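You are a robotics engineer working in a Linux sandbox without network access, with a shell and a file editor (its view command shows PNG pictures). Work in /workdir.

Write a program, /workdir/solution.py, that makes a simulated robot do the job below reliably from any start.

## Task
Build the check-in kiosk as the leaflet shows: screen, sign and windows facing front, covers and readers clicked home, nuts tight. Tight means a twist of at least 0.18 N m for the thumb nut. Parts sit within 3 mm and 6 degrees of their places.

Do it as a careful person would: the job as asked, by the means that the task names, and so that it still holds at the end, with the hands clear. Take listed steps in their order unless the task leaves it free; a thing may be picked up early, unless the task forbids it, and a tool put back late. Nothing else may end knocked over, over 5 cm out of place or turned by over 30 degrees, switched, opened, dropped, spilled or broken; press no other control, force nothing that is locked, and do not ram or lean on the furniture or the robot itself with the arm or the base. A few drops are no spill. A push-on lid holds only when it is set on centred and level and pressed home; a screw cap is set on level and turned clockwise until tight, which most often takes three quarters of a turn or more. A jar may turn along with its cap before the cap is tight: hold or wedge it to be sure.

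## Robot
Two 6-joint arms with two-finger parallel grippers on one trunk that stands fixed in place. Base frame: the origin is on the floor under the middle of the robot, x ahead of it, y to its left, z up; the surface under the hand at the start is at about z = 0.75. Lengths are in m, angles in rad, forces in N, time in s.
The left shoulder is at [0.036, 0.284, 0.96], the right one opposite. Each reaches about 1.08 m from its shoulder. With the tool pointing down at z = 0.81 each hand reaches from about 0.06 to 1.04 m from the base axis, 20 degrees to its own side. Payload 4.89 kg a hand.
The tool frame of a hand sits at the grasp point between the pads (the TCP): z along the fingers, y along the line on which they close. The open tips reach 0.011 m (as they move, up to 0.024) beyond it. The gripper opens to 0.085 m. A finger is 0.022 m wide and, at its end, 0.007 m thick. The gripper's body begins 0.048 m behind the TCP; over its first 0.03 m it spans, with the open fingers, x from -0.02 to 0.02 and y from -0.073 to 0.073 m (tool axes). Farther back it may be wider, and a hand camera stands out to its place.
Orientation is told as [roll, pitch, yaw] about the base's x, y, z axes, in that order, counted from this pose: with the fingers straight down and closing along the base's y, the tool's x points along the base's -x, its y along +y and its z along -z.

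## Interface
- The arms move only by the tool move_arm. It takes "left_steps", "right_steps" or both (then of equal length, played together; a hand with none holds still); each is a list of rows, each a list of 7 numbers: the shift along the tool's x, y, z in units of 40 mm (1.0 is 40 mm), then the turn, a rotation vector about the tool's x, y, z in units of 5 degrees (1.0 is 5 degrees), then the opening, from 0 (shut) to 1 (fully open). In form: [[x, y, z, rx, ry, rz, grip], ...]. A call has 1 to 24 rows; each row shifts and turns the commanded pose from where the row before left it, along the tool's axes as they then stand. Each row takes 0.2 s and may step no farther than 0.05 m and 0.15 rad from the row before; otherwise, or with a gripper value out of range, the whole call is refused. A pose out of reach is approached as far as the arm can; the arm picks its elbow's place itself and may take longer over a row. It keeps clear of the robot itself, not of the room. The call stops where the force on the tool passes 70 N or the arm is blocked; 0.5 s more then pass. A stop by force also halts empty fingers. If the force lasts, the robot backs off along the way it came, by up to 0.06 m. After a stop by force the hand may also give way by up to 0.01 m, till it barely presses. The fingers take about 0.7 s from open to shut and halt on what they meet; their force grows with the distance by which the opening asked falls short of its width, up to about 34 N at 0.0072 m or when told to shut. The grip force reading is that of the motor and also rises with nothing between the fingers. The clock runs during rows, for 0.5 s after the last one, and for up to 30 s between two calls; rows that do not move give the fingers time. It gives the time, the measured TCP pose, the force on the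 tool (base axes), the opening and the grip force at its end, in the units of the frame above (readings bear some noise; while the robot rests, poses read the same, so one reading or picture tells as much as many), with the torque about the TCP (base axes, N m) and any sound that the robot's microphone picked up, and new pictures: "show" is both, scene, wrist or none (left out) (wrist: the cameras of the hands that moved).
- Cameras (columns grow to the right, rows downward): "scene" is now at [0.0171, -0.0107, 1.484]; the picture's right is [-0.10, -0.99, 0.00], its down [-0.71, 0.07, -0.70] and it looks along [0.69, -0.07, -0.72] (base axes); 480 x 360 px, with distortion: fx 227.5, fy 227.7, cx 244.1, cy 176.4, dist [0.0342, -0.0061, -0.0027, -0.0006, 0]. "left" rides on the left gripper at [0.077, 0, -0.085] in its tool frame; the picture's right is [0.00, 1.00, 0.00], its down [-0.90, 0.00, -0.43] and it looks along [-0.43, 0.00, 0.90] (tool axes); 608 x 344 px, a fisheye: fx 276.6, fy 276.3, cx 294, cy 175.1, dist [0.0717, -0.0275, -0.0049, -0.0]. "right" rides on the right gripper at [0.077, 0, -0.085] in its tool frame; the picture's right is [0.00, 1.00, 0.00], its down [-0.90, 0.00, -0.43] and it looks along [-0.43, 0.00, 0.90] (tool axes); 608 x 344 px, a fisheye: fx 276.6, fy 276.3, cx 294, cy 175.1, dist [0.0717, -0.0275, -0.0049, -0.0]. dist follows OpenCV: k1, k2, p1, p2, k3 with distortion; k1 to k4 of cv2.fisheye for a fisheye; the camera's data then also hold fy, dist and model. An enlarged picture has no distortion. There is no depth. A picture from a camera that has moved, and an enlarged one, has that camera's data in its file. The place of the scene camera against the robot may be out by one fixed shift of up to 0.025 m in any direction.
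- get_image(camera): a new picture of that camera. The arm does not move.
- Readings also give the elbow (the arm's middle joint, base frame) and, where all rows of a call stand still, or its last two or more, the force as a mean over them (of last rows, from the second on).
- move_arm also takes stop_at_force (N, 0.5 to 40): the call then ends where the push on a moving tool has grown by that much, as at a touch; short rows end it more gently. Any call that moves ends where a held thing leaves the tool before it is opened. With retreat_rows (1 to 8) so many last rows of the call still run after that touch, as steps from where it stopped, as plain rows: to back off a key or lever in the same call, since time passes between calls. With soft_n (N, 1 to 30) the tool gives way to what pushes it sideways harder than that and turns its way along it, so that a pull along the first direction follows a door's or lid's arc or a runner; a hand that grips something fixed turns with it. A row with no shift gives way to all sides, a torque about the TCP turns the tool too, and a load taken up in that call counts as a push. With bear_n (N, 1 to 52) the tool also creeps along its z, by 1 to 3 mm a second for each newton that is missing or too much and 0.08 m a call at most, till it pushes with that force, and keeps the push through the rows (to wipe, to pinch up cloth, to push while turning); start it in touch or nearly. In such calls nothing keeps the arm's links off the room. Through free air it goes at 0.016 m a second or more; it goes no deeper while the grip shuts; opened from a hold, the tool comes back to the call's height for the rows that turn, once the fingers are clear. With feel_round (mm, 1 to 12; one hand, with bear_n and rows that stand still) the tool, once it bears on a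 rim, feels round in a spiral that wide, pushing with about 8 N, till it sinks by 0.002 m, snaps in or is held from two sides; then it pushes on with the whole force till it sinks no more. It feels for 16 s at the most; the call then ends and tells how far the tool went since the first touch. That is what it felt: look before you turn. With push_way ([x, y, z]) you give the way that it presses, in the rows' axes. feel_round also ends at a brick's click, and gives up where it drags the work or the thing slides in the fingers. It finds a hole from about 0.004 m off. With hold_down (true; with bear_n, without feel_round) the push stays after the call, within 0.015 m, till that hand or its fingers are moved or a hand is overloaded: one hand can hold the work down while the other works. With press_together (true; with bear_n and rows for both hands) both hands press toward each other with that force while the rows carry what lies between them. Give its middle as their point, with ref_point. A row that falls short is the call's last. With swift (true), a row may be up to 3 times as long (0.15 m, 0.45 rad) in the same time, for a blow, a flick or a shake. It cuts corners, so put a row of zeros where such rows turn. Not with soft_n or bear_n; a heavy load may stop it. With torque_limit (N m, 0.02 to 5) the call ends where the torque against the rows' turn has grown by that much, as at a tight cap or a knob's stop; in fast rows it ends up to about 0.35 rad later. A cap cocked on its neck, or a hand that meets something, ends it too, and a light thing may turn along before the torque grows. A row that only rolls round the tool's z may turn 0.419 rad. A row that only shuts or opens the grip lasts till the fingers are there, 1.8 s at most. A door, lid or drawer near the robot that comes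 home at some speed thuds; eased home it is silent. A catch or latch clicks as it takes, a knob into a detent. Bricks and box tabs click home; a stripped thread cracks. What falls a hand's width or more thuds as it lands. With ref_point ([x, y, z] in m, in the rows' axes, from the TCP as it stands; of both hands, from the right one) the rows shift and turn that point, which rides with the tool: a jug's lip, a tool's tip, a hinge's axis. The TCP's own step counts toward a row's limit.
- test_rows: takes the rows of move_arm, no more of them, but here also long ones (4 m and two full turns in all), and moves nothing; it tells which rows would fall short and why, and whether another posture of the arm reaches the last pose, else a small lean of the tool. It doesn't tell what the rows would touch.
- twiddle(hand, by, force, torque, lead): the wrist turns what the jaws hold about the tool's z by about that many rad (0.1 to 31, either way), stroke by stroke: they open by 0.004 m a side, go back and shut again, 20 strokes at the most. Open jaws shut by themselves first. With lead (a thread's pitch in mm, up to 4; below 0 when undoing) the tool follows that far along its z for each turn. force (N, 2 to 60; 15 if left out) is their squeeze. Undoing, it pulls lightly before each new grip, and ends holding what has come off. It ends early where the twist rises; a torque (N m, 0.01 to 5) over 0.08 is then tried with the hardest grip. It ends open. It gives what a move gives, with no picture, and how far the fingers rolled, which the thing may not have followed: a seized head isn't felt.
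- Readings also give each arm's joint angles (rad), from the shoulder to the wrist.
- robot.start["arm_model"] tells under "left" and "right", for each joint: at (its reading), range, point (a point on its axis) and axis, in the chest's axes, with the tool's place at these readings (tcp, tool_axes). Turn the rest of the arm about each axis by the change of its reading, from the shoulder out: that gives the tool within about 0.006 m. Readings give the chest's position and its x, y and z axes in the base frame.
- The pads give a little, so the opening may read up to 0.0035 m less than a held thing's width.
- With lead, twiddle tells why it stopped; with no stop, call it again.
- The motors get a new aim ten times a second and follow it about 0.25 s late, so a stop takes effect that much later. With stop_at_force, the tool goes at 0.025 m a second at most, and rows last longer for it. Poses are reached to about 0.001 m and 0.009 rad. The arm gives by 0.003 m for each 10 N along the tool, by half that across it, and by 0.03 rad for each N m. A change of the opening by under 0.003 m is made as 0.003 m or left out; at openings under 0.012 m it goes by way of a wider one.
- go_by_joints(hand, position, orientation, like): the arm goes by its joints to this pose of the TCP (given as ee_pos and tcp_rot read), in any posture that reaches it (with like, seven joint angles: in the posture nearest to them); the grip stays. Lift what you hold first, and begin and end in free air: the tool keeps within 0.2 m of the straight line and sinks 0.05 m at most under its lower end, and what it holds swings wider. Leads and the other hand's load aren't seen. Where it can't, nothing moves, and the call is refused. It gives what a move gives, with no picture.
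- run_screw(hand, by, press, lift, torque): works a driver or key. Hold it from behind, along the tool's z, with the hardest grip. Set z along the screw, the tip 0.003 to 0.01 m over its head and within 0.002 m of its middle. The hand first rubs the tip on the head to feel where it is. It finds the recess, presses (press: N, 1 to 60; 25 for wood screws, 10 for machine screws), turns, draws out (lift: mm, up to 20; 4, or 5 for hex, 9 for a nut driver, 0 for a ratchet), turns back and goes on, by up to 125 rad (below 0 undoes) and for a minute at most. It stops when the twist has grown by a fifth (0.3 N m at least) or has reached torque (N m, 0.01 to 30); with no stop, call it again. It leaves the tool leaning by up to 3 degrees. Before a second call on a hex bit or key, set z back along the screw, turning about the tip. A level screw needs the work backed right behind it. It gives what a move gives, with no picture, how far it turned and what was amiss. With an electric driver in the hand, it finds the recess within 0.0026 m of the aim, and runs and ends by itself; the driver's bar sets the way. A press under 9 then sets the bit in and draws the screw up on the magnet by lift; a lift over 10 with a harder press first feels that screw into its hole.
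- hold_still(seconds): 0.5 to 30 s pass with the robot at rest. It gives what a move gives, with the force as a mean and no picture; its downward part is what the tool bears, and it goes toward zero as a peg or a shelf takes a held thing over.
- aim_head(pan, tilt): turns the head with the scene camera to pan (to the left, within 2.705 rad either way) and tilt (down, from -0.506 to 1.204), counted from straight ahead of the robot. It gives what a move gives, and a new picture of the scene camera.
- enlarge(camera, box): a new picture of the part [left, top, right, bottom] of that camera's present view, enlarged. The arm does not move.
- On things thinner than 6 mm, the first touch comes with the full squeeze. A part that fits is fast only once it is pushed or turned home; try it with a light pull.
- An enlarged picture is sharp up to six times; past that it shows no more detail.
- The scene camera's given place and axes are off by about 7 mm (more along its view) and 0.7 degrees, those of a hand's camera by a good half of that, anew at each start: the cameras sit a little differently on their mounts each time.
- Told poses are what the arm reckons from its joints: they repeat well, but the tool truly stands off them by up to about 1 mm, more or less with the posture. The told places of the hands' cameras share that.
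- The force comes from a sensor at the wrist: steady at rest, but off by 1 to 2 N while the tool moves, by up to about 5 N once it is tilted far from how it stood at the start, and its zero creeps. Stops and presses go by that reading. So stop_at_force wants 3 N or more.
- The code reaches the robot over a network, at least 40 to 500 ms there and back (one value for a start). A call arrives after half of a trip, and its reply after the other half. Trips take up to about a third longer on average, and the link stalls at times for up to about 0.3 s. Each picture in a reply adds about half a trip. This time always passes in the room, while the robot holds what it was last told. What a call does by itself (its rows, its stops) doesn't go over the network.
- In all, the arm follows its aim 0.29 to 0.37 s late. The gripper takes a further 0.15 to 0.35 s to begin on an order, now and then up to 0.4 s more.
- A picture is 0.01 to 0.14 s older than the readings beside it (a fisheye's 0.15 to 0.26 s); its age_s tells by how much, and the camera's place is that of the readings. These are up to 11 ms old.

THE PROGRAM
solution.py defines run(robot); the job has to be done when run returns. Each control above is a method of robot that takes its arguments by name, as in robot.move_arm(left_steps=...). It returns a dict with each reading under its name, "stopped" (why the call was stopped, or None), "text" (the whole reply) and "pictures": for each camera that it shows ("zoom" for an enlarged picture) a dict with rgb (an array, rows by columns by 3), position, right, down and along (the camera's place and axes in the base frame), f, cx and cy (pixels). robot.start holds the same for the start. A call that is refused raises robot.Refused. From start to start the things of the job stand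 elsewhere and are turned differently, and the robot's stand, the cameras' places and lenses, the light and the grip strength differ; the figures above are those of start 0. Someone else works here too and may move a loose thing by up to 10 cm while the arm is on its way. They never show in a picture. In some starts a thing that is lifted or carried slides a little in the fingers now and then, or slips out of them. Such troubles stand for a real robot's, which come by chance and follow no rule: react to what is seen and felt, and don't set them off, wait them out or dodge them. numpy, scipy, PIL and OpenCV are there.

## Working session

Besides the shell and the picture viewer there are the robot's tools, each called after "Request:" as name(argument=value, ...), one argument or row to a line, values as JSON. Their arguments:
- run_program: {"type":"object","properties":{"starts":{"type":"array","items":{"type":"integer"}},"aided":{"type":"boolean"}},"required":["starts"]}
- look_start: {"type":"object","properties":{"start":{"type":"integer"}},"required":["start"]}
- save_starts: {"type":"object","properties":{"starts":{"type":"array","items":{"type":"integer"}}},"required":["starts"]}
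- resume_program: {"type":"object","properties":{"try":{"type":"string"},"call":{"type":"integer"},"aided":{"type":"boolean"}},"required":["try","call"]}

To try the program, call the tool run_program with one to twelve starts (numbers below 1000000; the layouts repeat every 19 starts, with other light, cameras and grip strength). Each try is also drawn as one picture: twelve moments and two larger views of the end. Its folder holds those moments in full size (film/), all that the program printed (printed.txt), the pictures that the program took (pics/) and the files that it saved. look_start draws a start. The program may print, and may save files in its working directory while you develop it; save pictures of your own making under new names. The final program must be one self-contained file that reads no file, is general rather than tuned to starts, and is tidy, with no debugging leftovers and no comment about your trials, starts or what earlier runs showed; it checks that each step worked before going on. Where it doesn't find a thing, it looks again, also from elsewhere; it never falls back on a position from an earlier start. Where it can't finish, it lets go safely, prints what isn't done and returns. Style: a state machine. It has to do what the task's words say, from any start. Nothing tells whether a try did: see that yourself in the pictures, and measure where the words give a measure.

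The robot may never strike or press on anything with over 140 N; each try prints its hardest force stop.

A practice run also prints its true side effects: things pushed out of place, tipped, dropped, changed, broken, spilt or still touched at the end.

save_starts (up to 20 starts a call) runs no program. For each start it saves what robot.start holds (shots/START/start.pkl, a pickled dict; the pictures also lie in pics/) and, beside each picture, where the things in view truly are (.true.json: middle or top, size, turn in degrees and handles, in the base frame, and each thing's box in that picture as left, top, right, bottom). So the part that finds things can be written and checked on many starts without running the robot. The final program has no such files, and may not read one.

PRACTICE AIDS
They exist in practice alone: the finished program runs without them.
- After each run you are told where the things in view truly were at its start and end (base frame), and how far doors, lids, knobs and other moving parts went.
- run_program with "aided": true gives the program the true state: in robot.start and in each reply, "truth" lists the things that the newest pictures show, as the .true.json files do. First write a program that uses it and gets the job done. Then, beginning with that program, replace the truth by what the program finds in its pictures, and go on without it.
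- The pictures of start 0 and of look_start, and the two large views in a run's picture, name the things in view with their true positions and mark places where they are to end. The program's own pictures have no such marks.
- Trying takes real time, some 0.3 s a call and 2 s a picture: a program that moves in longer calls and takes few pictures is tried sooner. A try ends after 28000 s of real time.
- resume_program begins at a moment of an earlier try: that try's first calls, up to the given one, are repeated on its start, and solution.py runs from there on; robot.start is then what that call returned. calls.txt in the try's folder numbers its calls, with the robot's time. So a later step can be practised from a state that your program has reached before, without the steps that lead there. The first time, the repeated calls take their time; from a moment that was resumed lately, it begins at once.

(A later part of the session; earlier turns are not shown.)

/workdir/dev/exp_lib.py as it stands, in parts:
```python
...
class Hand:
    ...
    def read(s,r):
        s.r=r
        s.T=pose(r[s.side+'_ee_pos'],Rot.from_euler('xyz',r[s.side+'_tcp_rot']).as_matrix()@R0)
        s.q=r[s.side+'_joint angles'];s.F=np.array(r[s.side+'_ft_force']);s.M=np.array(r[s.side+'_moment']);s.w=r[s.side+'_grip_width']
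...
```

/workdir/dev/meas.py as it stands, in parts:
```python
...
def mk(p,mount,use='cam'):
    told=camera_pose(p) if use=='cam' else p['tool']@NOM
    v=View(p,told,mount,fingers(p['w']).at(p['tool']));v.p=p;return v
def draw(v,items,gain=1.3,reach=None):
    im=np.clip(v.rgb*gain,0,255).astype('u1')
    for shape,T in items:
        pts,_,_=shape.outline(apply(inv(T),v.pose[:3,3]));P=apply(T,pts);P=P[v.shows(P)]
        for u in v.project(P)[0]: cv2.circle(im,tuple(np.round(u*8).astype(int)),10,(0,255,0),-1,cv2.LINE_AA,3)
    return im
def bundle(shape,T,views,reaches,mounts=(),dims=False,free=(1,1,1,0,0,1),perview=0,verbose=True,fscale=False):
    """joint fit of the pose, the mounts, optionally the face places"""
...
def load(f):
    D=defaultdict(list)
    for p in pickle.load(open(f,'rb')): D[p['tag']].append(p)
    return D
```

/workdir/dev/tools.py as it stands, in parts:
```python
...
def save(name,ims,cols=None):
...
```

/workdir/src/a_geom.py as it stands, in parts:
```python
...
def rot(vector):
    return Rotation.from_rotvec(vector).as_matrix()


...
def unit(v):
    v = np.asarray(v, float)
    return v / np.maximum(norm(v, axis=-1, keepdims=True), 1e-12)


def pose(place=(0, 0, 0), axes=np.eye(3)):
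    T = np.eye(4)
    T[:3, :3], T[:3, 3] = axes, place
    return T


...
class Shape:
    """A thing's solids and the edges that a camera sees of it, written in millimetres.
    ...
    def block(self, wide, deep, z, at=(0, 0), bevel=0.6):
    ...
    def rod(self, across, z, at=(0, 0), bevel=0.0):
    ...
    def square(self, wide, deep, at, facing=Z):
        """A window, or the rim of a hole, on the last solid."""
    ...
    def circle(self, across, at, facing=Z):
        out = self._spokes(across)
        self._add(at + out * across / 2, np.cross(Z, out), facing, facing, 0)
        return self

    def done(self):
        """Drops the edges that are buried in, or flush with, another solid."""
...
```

View /workdir/v/a.png

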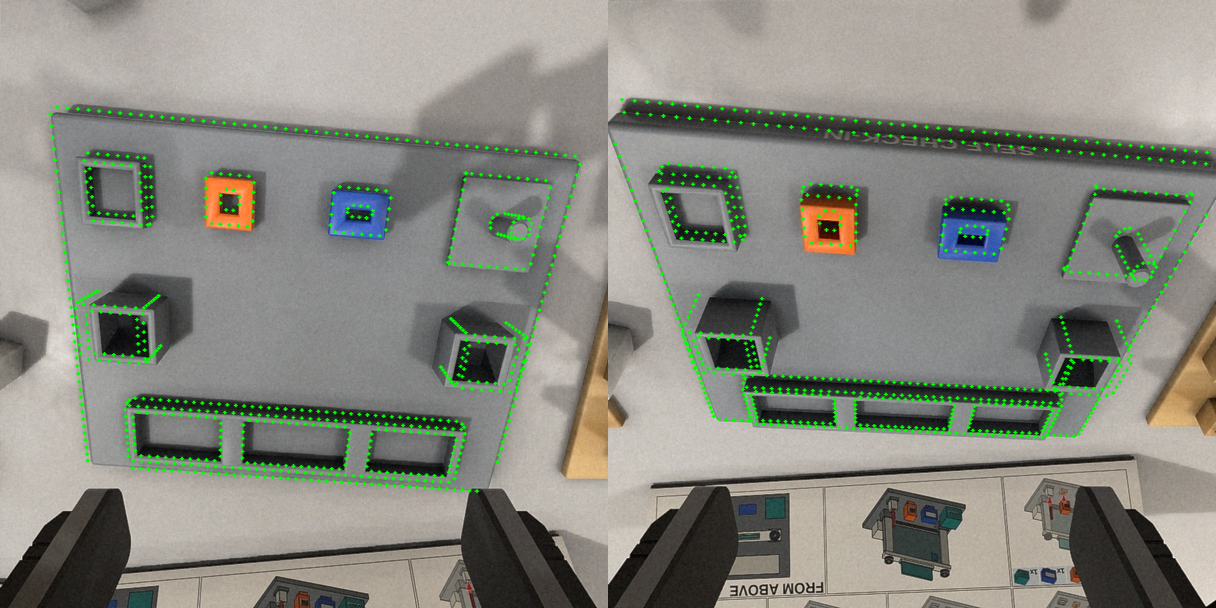

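```bash
cd /workdir; cat > dev/models0.py <<'E'
def base_shape():
    s=Shape(5).block(260,200,(0,12),bevel=1.5)
    s.block(200,38,(12,23),(0,68),bevel=1)
    for x,w in((-70,51),(0,63),(70,51)): s.square(w,29,(x,68,22.5))
    for x in(-90,90): s.block(31,29,(12,45),(x,0),bevel=1).square(24,22,(x,0,43.5))
    s.block(44,44,(12,16),(-94,-66),bevel=.8).rod(10,(16,42),(-94,-66),bevel=.8)
    s.block(28.5,21.5,(12,23),(-22,-66),bevel=1).square(12.4,5.4,(-22,-66,21.8))
    s.block(23.5,23.5,(12,23),(42,-66),bevel=1).square(9.2,9.2,(42,-66,21.8))
    s.block(31,31,(12,21),(96,-66),bevel=1).square(23,23,(96,-66,20.7))
    return s.done()
S={}
S['post']=Shape(3).block(24,22,(0,150),bevel=.4).rod(6,(150,172),bevel=1).done()
S['sill']=Shape(3).block(146,20,(0,16),bevel=1).block(172,9,(0,16),bevel=1).done()
S['rail']=Shape(3).block(216,24,(0,10),bevel=.1).circle(8,(-90,0,10)).circle(8,(90,0,10)).block(108,15,(10,21),bevel=1).square(101,7,(0,0,20)).done()
S['sign']=Shape(3).block(100,6,(0,46)).done()
S['tablet']=Shape(3).block(172,9,(0,105),bevel=1).done()
S['cover']=Shape(3).block(207,45,(0,36)).done()
S['blue']=Shape(2).block(46,24,(0,34),bevel=2).square(34,16,(0,-12,20),-Y).done()
S['teal']=Shape(2).block(51,51,(0,40),bevel=.6).square(36,4,(0,-25.5,20),-Y).done()
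S['nut']=Shape(2).rod(27.6,(0,15)).circle(6.5,(0,0,15)).done()
S['roll']=Shape(2).rod(38,(0,28)).circle(12,(0,0,28)).done()
S['block']=Shape(2).block(50,28,(0,30),bevel=.6).done()
S['holder']=Shape(2).block(22,22,(0,40),bevel=.6).square(11,11,(0,0,38)).done()
S['stylus']=Shape(3).rod(9,(0,95),bevel=1).done()
S['orange']=Shape(2).block(30,28,(10,50),bevel=2).block(8,8,(0,10)).done()
E
cat > dev/m1.py <<'E'
exec(open('/workdir/dev/meas.py').read())
D=load('runs/005_start1/pics.pkl')
use='tool'
MR,ML=np.eye(4),np.eye(4)
V=[mk(p,MR,use) for p in D['base']];W=[mk(p,ML,use) for p in D['lbase']]
s=base_shape();T=pose([0.702,0.069,0.75],rot(Z*np.radians(-95)))
T=bundle(s,T,V+W,[10,10,8,8,6,6,4,4,3,3,2,2],[MR,ML])
U=[mk(p,MR,use) for t in D if t.startswith('b_') for p in D[t]]
T=bundle(s,T,V+W+U,[3,3,2,2,1.5,1.5,1,1],[MR,ML],dims=True)
T=bundle(s,T,V+W,[1,1],[MR,ML],fscale=True)
pickle.dump((MR,ML),open('dev/mounts1.pkl','wb'))
E
python3 dev/m1.py
cat > dev/m2.py <<'E'
exec(open('/workdir/dev/meas.py').read())
D=load('runs/005_start1/pics.pkl')
MR,ML=pickle.load(open('dev/mounts1.pkl','rb'))
ims=[]
for n,tags,p,yaw in[('post',['post','postfoot','lboard'],(0.715,0.266,0.759),-90),('sill',['sill','lboard'],(0.6,0.362,0.759),-90),('rail',['rail','lboard'],(0.653,0.362,0.759),-90),
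  ('sign',['sign'],(0.715,0.362,0.759),-90),('tablet',['lboard'],(0.78,0.362,0.759),-90),('cover',['lboard'],(0.535,0.362,0.759),-90),
  ('blue',['blue'],(0.703,-0.192,0.771),-90),('teal',['teal'],(0.703,-0.272,0.759),-90),('nut',['nut'],(0.543,-0.222,0.759),-90),('roll',['roll'],(0.51,-0.101,0.75),0),
  ('block',['block'],(0.523,-0.026,0.75),16),('holder',['holder'],(0.72,-0.113,0.75),-18),('stylus',['stylus'],(0.767,-0.187,0.759),0)]:
    V=[mk(q,MR if q['side']=='right' else ML,'tool') for t in tags for q in D[t]]
    T=pose(p,rot(Z*np.radians(yaw)));print('==',n)
    T=bundle(S[n],T,V,[12,12,10,10,8,8,6,6,4,4,3,3] if n in('blue','teal') else [4,4,3,3,2],free=(1,1,n=='blue',0,0,1),verbose=False)
    T=bundle(S[n],T,V,[4,4,3,3,3,2,2,2,1.5,1.5,1,1],dims=True,free=(1,1,0,0,0,1))
    ims.append(cv2.resize(draw(V[1],[(S[n],T)]),(360,360),interpolation=cv2.INTER_AREA))
save('a',ims,5)
E
python3 dev/m2.py
```

```text
T [702.51  69.49 749.95] [ -0.     0.   -94.92] rms,score [0.36 0.44] f 0.0
 mount [ 1.99 -1.43 -0.49] [ 0.48 -0.    0.11]
 mount [ 2.9   2.05 -2.18] [-0.13 -0.53 -0.19]
T [702.15  69.65 749.89] [ -0.     0.   -95.29] rms,score [0.19 0.56] f 0.0
 mount [ 3.69 -2.83 -2.24] [ 0.29 -0.33  0.41]
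 mount [ 4.46  2.08 -3.1 ] [-0.12 -0.85  0.06]
   0 b x -130>-130.15 | x 130>130.15 | y -100>-100.47 | y 100>100.31 | z 0>1.10 | z 12>12.18
   1 b x -100>-100.52 | x 100>100.38 | y 49>49.79 | y 87>87.60 | z 12>12.71 | z 23>22.96
   1 m x -95.5>-96.31 | x -44.5>-45.07 | x -31.5>-31.89 | x 31.5>31.58 | x 44.5>44.73 | x 95.5>96.35 | y 53.5>54.09 | y 82.5>83.55 | z 22.5>21.43
   2 b x -105.5>-107.76 | x -74.5>-75.70 | y -14.5>-15.12 | y 14.5>14.86 | z 12>13.36 | z 45>42.60
   2 m x -102>-103.58 | x -78>-79.52 | y -11>-11.28 | y 11>10.67 | z 43.5>41.13
   3 b x 74.5>75.44 | x 105.5>106.73 | y -14.5>-15.16 | y 14.5>14.69 | z 12>13.31 | z 45>42.36
   3 m x 78>78.89 | x 102>103.58 | y -11>-11.40 | y 11>10.86 | z 43.5>41.13
   4 b x -116>-116.32 | x -72>-72.43 | y -88>-87.96 | y -44>-44.32 | z 12>11.93 | z 16>16.58
   5 b x -99>-99.14 | x -89>-89.40 | y -71>-70.62
   5 r x 0>-0.15 | y 0>-0.03 | z 42>42.59
   6 b x -36.25>-36.30 | x -7.75>-7.95 | y -76.75>-76.93 | y -55.25>-55.23 | z 23>23.63
   6 m x -28.2>-28.29 | x -15.8>-15.90 | y -68.7>-68.67 | y -63.3>-63.34 | z 21.8>22.50
   7 b x 30.25>30.09 | x 53.75>53.85 | y -77.75>-77.92 | y -54.25>-54.25 | z 12>13.40 | z 23>23.73
   7 m x 37.4>37.40 | x 46.6>46.71 | y -70.6>-70.65 | y -61.4>-61.37 | z 21.8>22.79
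   8 b x 80.5>81.12 | x 111.5>112.75 | y -81.5>-81.53 | y -50.5>-50.80 | z 12>11.86 | z 21>20.19
   8 m x 84.5>85.81 | x 107.5>108.82 | y -77.5>-77.51 | y -54.5>-54.49 | z 20.7>20.08
T [702.17  69.64 749.87] [ -0.     0.   -95.24] rms,score [0.19 0.5 ] f 0.0015
 mount [ 3.52 -2.82 -2.6 ] [ 0.3  -0.29  0.37]
 mount [ 4.3   2.1  -3.46] [-0.12 -0.81  0.03]
== post
T [714.93 264.9  759.  ] [ -0.    -0.   -91.29] rms,score [0.15 0.65] f 0.0
   0 b x -12>-12.03 | x 12>12.11 | y -11>-10.80 | y 11>10.91 | z 0>-3.54 | z 150>148.01
   1 b x -3>-2.56 | x 3>2.54 | y -3>-2.55 | y 3>2.43 | z 172>170.86
   1 r x 0>-0.05 | y 0>0.01 | z 172>170.98
== sill
T [601.04 362.72 759.  ] [ -0.     0.   -90.63] rms,score [0.23 0.59] f 0.0
   0 b x -73>-73.23 | x 73>73.31 | y -10>-9.84 | y 10>9.95 | z 0>-0.79 | z 16>14.94
   1 b x -86>-86.74 | x 86>86.66 | y -4.5>-4.42 | y 4.5>4.31 | z 16>14.80
== rail
T [653.77 361.7  759.  ] [ -0.     0.   -90.65] rms,score [0.22 0.6 ] f 0.0
   0 b x -108>-109.21 | x 108>108.39 | y -12>-12.00 | y 12>12.10 | z -0>-0.81 | z 10>11.00
   0 c x 0>1.75 | y 0>0.35
   0 m x -86>-89.27 | x 86>88.82 | x 94>95.79 | y -4>-3.03
   1 b x -54>-53.97 | x 54>54.15 | y -7.5>-8.11 | y 7.5>7.05 | z 21>21.06
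   1 m x 50.5>49.66 | y -3.5>-3.09 | y 3.5>3.29 | z 20>18.92
== sign
T [715.98 361.01 759.  ] [ -0.     0.   -90.57] rms,score [0.16 0.74] f 0.0
   0 b x -50>-50.19 | x 50>50.19 | y -3>-2.92 | y 3>2.92 | z 0>2.23 | z 46>45.30
== tablet
T [781.86 360.69 759.  ] [  0.    -0.   -90.63] rms,score [0.16 0.69] f 0.0
   0 b x -86>-86.72 | x 86>86.72 | y -4.5>-4.16 | y 4.5>4.16 | z 0>-1.80 | z 105>103.25
== cover
T [535.53 363.51 759.  ] [  0.     0.   -90.62] rms,score [0.25 0.51] f 0.0
   0 b x -103.5>-104.07 | x 103.5>104.07 | y -22.5>-22.57 | y 22.5>22.57 | z 0>-0.57 | z 36>34.99
== blue
T [ 698.53 -189.    772.87] [  0.     0.   -78.76] rms,score [0.2  0.16] f 0.0
   0 b x -23>-22.96 | x 23>24.65 | y -12>-11.76 | y 12>12.09 | z 0>1.77 | z 34>33.35
   0 m x -17>-16.34 | y -12>-12.33 | z 28>27.86
== teal
T [ 697.74 -261.22  759.  ] [  0.    -0.   -90.84] rms,score [0.16 0.32] f 0.0
   0 b x -25.5>-24.76 | x 25.5>25.60 | y -25.5>-25.25 | y 25.5>25.97 | z 0>-0.11 | z 40>39.67
   0 m y -25.5>-26.22 | z 18>13.50
== nut
T [ 544.09 -220.52  759.  ] [ -0.    -0.   -39.77] rms,score [0.22 0.55] f 0.0
   0 c x 0>0.22 | y 0>0.06 | z 15>14.97
   0 m x -3.25>-3.15
   0 r x 0>-0.34 | y 0>0.37 | z 0>2.24 | z 15>14.56
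== roll
T [ 509.76 -100.19  750.  ] [  0.     0.   -48.63] rms,score [0.16 0.92] f 0.0
   0 b y -19>-18.82 | y 19>18.80
   0 c x 0>0.06 | y 0>0.01 | z 28>28.46
   0 r x 0>0.01 | y 0>0.01 | z 0>0.79 | z 28>28.42
== block
T [523.68 -25.96 750.  ] [ 0.    0.   15.38] rms,score [0.14 0.9 ] f 0.0
   0 b x -25>-24.76 | x 25>24.76 | y -14>-13.79 | y 14>13.79 | z -0>0.39 | z 30>30.17
== holder
T [ 720.96 -113.17  750.  ] [  0.     0.   -17.34] rms,score [0.17 0.58] f 0.0
   0 b x -11>-10.19 | x 11>10.88 | y -11>-11.24 | y 11>11.25 | z 0>-0.65 | z 40>39.79
   0 m x -5.5>-5.22 | x 5.5>4.53 | y -5.5>-5.27 | y 5.5>5.26 | z 38>38.21
== stylus
T [ 767.23 -187.71  759.  ] [  0.     0.   145.45] rms,score [0.21 0.58] f 0.0
   0 r x 0>-0.19 | y 0>0.27 | z 95>94.34
```

View /workdir/v/a.png

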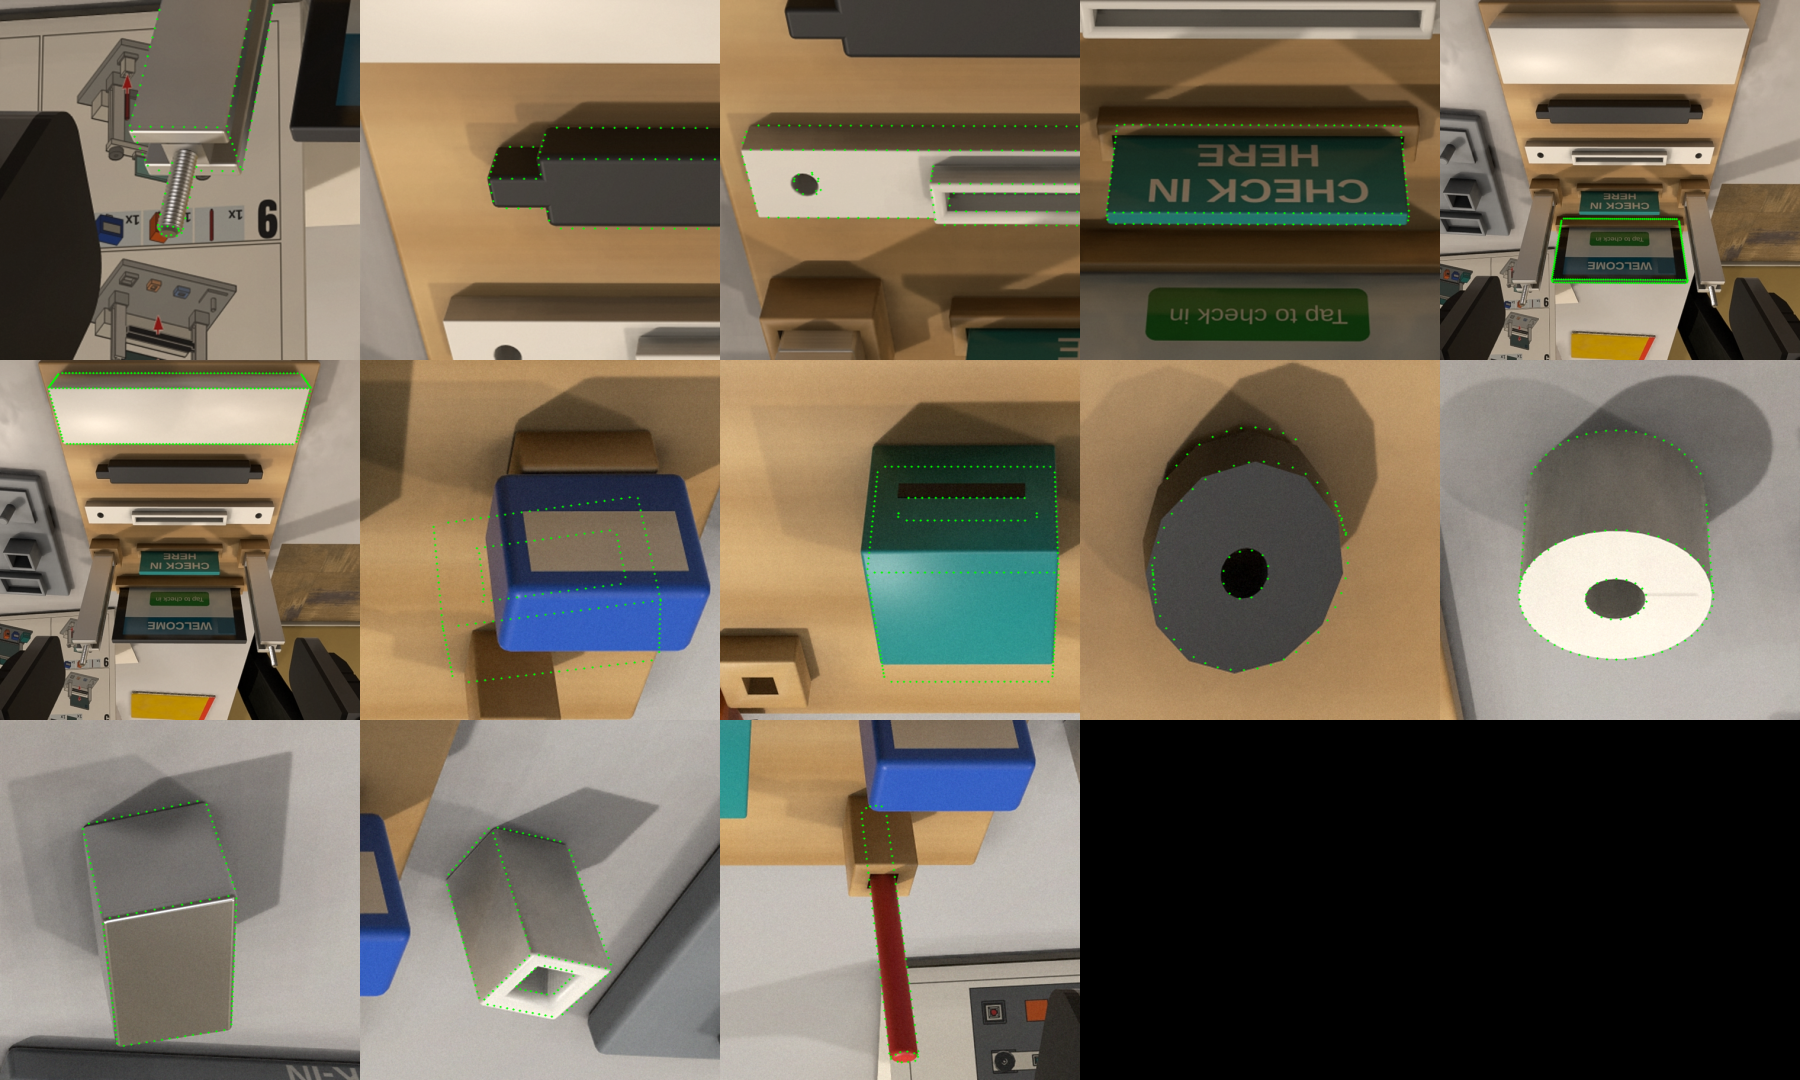

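```bash
cd /workdir; python3 - <<'E'
import re
s=open('dev/models0.py').read()
s=s.replace("for x in(-90,90): s.block(31,29,(12,45),(x,0),bevel=1).square(24,22,(x,0,43.5))","for x in(-91.5,91.5): s.block(32,30,(12,42),(x,0),bevel=1).square(24.5,22.5,(x,0,40.8))")
s=s.replace("s.block(200,38,(12,23),(0,68),bevel=1)","s.block(201,38,(12,22),(0,68.7),bevel=1)").replace("s.square(w,29,(x,68,22.5))","s.square(w,29.2,(x,68.7,21))").replace("((-70,51),(0,63),(70,51))","((-70.5,51.2),(0,63.2),(70.5,51.2))")
s=s.replace("s.block(31,31,(12,21),(96,-66),bevel=1).square(23,23,(96,-66,20.7))","s.block(31,31,(12,20),(97,-66),bevel=1).square(23,23,(97,-66,19.5))")
s=s.replace(".rod(10,(16,42)",".rod(10,(16,44)")
s=s.replace("(-90,0,10)).circle(8,(90,0,10))","(-91.5,0,12)).circle(8,(91.5,0,12))").replace("block(216,24,(0,10)","block(216,24,(0,12)").replace("(108,15,(10,21)","(108,15,(12,21)")
open('dev/models0.py','w').write(s)
E
cat > dev/m1.py <<'E'
exec(open('/workdir/dev/meas.py').read())
D=load('runs/005_start1/pics.pkl')
use='tool'
MR,ML=np.eye(4),np.eye(4)
V=[mk(p,MR,use) for p in D['base']];W=[mk(p,ML,use) for p in D['lbase']]
s=base_shape();T=pose([0.702,0.069,0.75],rot(Z*np.radians(-95)))
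T=bundle(s,T,V+W,[10,10,8,8,6,6,4,4,3,3,2,2,1.5,1.5],[MR,ML],free=(1,1,0,0,0,1))
U=[mk(p,MR,use) for t in D if t.startswith('b_') for p in D[t]]
T=bundle(s,T,V+W+U,[2,2,1.5,1.5,1,1],[MR,ML],free=(1,1,0,0,0,1))
s0=base_shape()
T=bundle(s,T,V+W+U,[2,2,1.5,1.5,1,1],dims=True,free=(1,1,0,0,0,1))
pickle.dump((MR,ML),open('dev/mounts1.pkl','wb'))
save('a',[cv2.resize(draw(mk(D[t][i],MR,use),[(s0,T)],gain=1.7),(450,450)) for t,i in[('b_spin',1),('b_spin',3),('b_post',1),('b_post',3),('b_tray',1),('b_holder',3),('b_blue',1),('b_orange',3)]],4)
# triangulate by colour
def tri(tag,mask):
    A=0;b=0
    for p in D[tag]:
        v=mk(p,MR,use);m=mask(v.rgb.astype(float));n,l,st,c=cv2.connectedComponentsWithStats(m.astype('u1'));k=1+st[1:,4].argmax()
        d=unit(v.pose[:3,:3]@np.r_[(c[k]-v.centre)/v.f,1]);Q=np.eye(3)-np.outer(d,d);A=A+Q;b=b+Q@v.pose[:3,3]
    print(tag,np.linalg.solve(A,b)*1e3)
tri('blue',lambda i:(i[...,2]>1.5*i[...,1]));tri('teal',lambda i:(i[...,1]>1.5*i[...,0])&(i[...,1]>i[...,2]*.8));tri('orange',lambda i:(i[...,0]>2*i[...,1]))
E
python3 dev/m1.py
```

```text
T [702.22  69.65 750.  ] [ -0.     0.   -95.19] rms,score [0.29 0.49] f 0.0
 mount [ 3.04 -2.8  -1.43] [ 0.33 -0.22  0.35]
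 mount [ 3.99  1.6  -2.52] [-0.18 -0.75  0.  ]
T [702.11  69.74 750.  ] [ -0.     0.   -95.34] rms,score [0.2  0.54] f 0.0
 mount [ 4.06 -3.11 -1.46] [ 0.28 -0.41  0.43]
 mount [ 4.59  1.49 -2.34] [-0.18 -0.88  0.13]
T [702.05  69.75 750.  ] [ -0.     0.   -95.34] rms,score [0.19 0.57] f 0.0
   0 b x -130>-129.73 | x 130>130.00 | y -100>-100.14 | y 100>100.20 | z 0>0.83 | z 12>11.86
   1 b x -100.5>-100.31 | x 100.5>100.15 | y 49.7>49.80 | y 87.7>87.58 | z 12>12.42 | z 22>22.41
   1 m x -96.1>-96.08 | x -44.9>-44.94 | x -31.6>-31.76 | x 31.6>31.54 | x 44.9>44.68 | x 96.1>96.07 | y 54.1>54.13 | y 83.3>83.49 | z 21>20.95
   2 b x -107.5>-107.76 | x -75.5>-75.43 | y -15>-15.20 | y 15>14.86 | z 12>13.05 | z 42>42.02
   2 m x -103.75>-104.05 | x -79.25>-79.34 | y -11.25>-11.48 | y 11.25>10.96 | z 40.8>40.30
   3 b x 75.5>75.47 | x 107.5>107.14 | y -15>-15.16 | y 15>14.81 | z 12>12.96 | z 42>41.56
   3 m x 79.25>79.37 | x 103.75>103.60 | y -11.25>-11.30 | y 11.25>10.80 | z 40.8>40.57
   4 b x -116>-116.01 | x -72>-72.18 | y -88>-87.84 | y -44>-44.25 | z 12>11.86 | z 16>16.21
   5 b x -99>-98.29 | x -89>-88.78 | y -71>-70.31 | y -61>-61.45 | z 44>44.26
   5 r x 0>0.22 | y 0>0.17 | z 44>43.94
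   6 b x -36.25>-36.18 | x -7.75>-7.91 | y -76.75>-76.71 | y -55.25>-55.11 | z 12>13.72 | z 23>23.37
   6 m x -28.2>-28.12 | x -15.8>-15.70 | y -68.7>-68.52 | y -63.3>-63.21 | z 21.8>22.37
   7 b x 30.25>30.02 | x 53.75>53.78 | y -77.75>-77.83 | y -54.25>-54.20 | z 12>13.26 | z 23>23.74
   7 m x 37.4>37.43 | x 46.6>46.73 | y -70.6>-70.48 | y -61.4>-61.22 | z 21.8>22.39
   8 b x 81.5>81.54 | x 112.5>112.52 | y -81.5>-81.30 | y -50.5>-50.62 | z 20>20.11
   8 m x 85.5>85.64 | x 108.5>108.62 | y -77.5>-77.32 | y -54.5>-54.36 | z 19.5>19.63
blue [ 691.4  -177.54  791.04]
teal [ 689.33 -261.36  782.74]
orange [ 799.82 -372.13  765.24]
```

View /workdir/v/a.png

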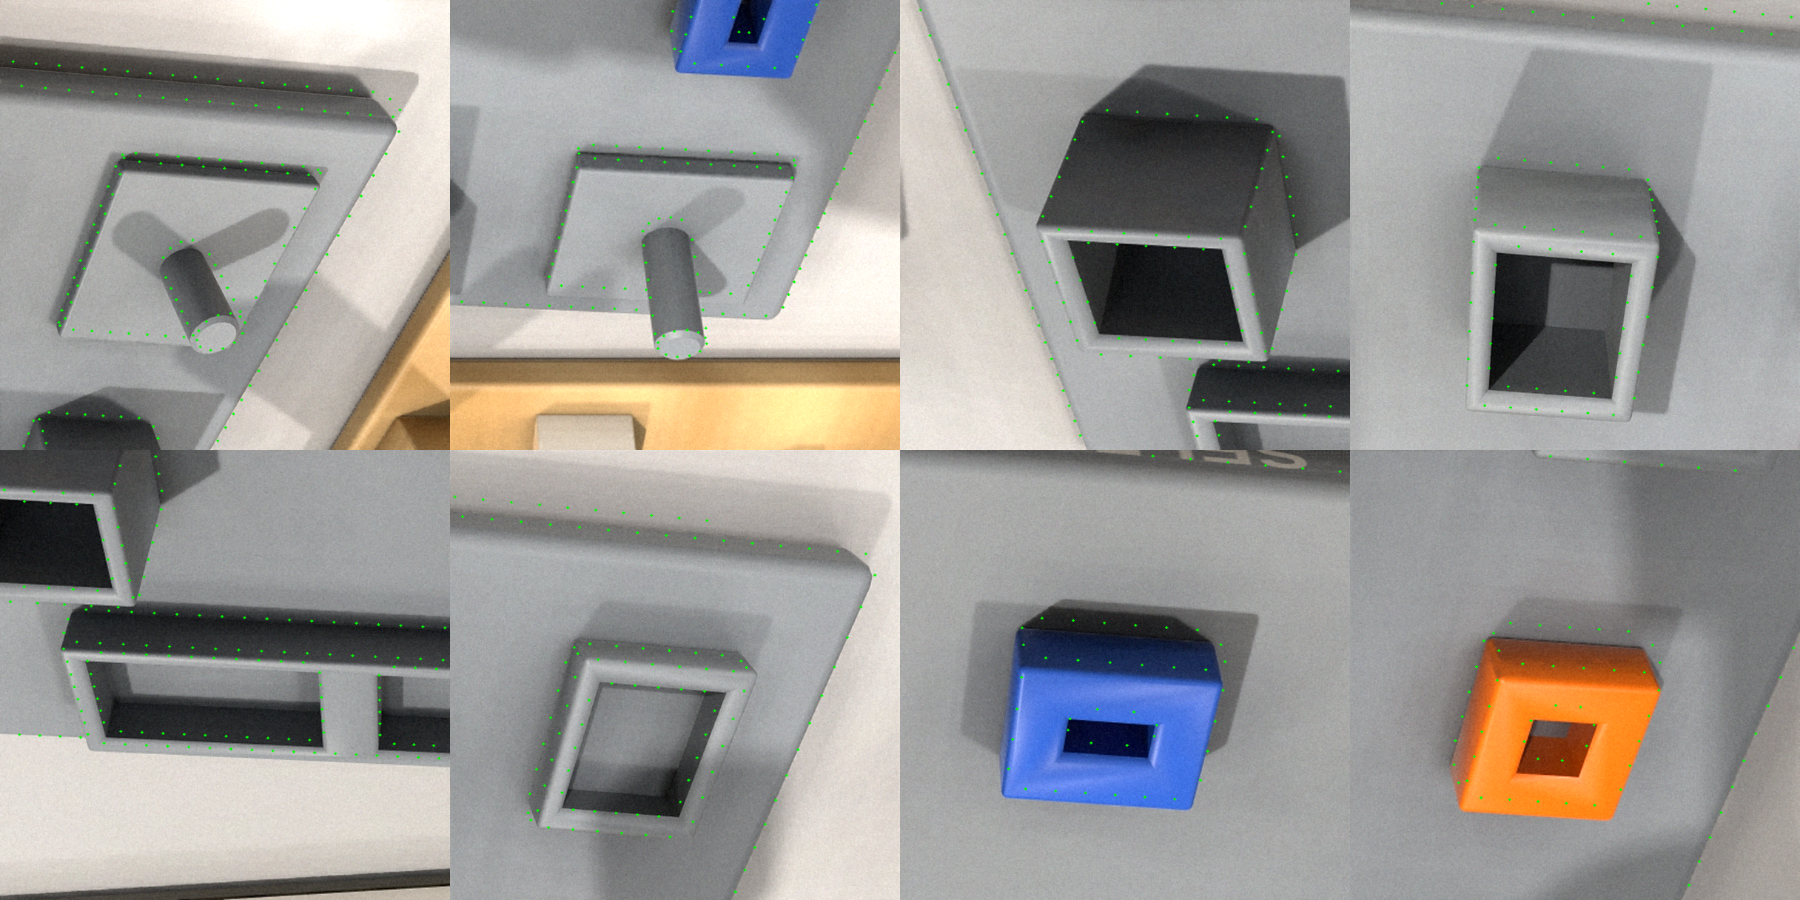

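```bash
cd /workdir; cat > dev/m1.py <<'E'
exec(open('/workdir/dev/meas.py').read())
D=load('runs/005_start1/pics.pkl')
use='tool'
def base_shape(h):
    s=Shape(5).block(260,200,(0,h),bevel=1.5)
    s.block(200.5,38,(h,h+10),(0,68.7),bevel=.8)
    for x,w in((-70.5,51.2),(0,63.2),(70.5,51.2)): s.square(w,29.2,(x,68.7,h+9))
    for x in(-91.5,91.5): s.block(32,30,(h,h+30),(x,0),bevel=.8).square(24.5,22.5,(x,0,h+28.5))
    s.block(44,44,(h,h+4),(-94,-66),bevel=.6).rod(10,(h+4,h+31),(-94,-66),bevel=.8)
    s.block(28.4,21.5,(h,h+12),(-22,-66),bevel=1).square(12.4,5.4,(-22,-66,h+10.7))
    s.block(23.7,23.7,(h,h+12),(42,-66),bevel=1).square(9.2,9.2,(42,-66,h+10.7))
    s.block(31,31,(h,h+8),(97,-66),bevel=.8).square(23,23,(97,-66,h+7))
    return s.done()
for h in(13,15,14):
    MR,ML=np.eye(4),np.eye(4)
    V=[mk(p,MR,use) for p in D['base']];W=[mk(p,ML,use) for p in D['lbase']]
    s=base_shape(h);T=pose([0.702,0.069,0.75],rot(Z*np.radians(-95)))
    T=bundle(s,T,V+W,[10,10,8,8,6,6,4,4,3,3,2,2,1.5,1.5],[MR,ML],free=(1,1,0,0,0,1),verbose=False)
    U=[mk(p,MR,use) for t in D if t.startswith('b_') for p in D[t]]
    T=bundle(s,T,V+W+U,[3,3,2,2,1.5,1.5,1,1],[MR,ML],free=(1,1,0,0,0,1))
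T=bundle(s,T,V+W+U,[3,3,3,2,2,2,1.5,1.5,1,1],[MR,ML],dims=True,free=(1,1,0,0,0,1))
pickle.dump((MR,ML),open('dev/mounts1.pkl','wb'))
save('a',[cv2.resize(draw(mk(D[t][i],MR,use),[(s,T)],gain=1.7),(450,450)) for t,i in[('b_spin',1),('b_spin',3),('b_post',1),('b_post',3),('b_tray',1),('b_holder',3),('b_blue',1),('b_orange',3)]],4)
E
python3 dev/m1.py
```

```text
T [701.87  69.84 750.  ] [ -0.     0.   -95.35] rms,score [0.2  0.58] f 0.0
 mount [ 4.35 -3.78 -3.09] [ 0.09 -0.42  0.46]
 mount [ 5.58  1.46 -2.96] [-0.26 -1.06  0.07]
T [701.68  69.99 750.  ] [ -0.     0.   -95.55] rms,score [0.2  0.62] f 0.0
 mount [ 4.66 -2.96 -5.17] [ 0.09 -0.48  0.66]
 mount [ 6.9   2.7  -4.16] [-0.29 -1.32  0.13]
T [701.76  69.89 750.  ] [ -0.     0.   -95.32] rms,score [0.2 0.6] f 0.0
 mount [ 4.16 -3.72 -4.32] [ 0.03 -0.35  0.43]
 mount [ 5.94  1.63 -3.62] [-0.33 -1.12  0.  ]
T [700.97  70.07 750.  ] [ -0.     0.   -95.08] rms,score [0.14 0.77] f 0.0
 mount [ 3.57 -3.18 -9.83] [-0.   -0.18  0.29]
 mount [ 6.07  2.26 -9.2 ] [-0.39 -1.08 -0.21]
   0 b x -130>-132.30 | x 130>132.45 | y -100>-101.32 | y 100>102.46 | z 0>1.80 | z 14>14.15
   1 b x -100.25>-101.74 | x 100.25>101.65 | y 49.7>50.80 | y 87.7>89.32 | z 14>14.77 | z 24>26.69
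   1 m x -96.1>-97.29 | x -44.9>-45.33 | x -31.6>-32.09 | x 31.6>32.12 | x 44.9>45.20 | x 96.1>97.42 | y 54.1>55.23 | y 83.3>84.80 | z 23>25.67
   2 b x -107.5>-109.99 | x -75.5>-77.14 | y -15>-14.71 | y 15>16.07 | z 14>14.94 | z 44>43.31
   2 m x -103.75>-106.10 | x -79.25>-81.26 | y -11.25>-10.74 | y 11.25>11.98 | z 42.5>42.11
   3 b x 75.5>77.46 | x 107.5>110.24 | y -15>-14.68 | y 15>16.24 | z 14>14.58 | z 44>42.96
   3 m x 79.25>81.54 | x 103.75>106.28 | y -11.25>-10.68 | y 11.25>12.07 | z 42.5>41.90
   4 b x -116>-118.00 | x -72>-73.49 | y -88>-88.97 | y -44>-44.45 | z 14>15.11 | z 18>19.51
   5 b x -89>-90.77 | y -71>-71.36 | y -61>-61.95 | z 45>45.51
   5 r x 0>-1.60 | y 0>-0.62 | z 18>19.83 | z 45>45.59
   6 b x -36.2>-36.79 | x -7.8>-7.91 | y -76.75>-77.66 | y -55.25>-55.85 | z 14>14.98 | z 26>26.09
   6 m x -28.2>-28.62 | x -15.8>-16.04 | y -68.7>-69.43 | y -63.3>-64.03 | z 24.7>25.01
   7 b x 30.15>30.96 | x 53.85>54.87 | y -77.85>-78.65 | y -54.15>-54.78 | z 14>14.99 | z 26>25.97
   7 m x 37.4>38.15 | x 46.6>47.62 | y -70.6>-71.43 | y -61.4>-61.97 | z 24.7>24.92
   8 b x 81.5>81.99 | x 112.5>113.68 | y -81.5>-82.33 | y -50.5>-51.12 | z 14>14.50 | z 22>24.09
   8 m x 85.5>86.98 | x 108.5>110.06 | y -77.5>-78.37 | y -54.5>-55.06 | z 21>23.39
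```

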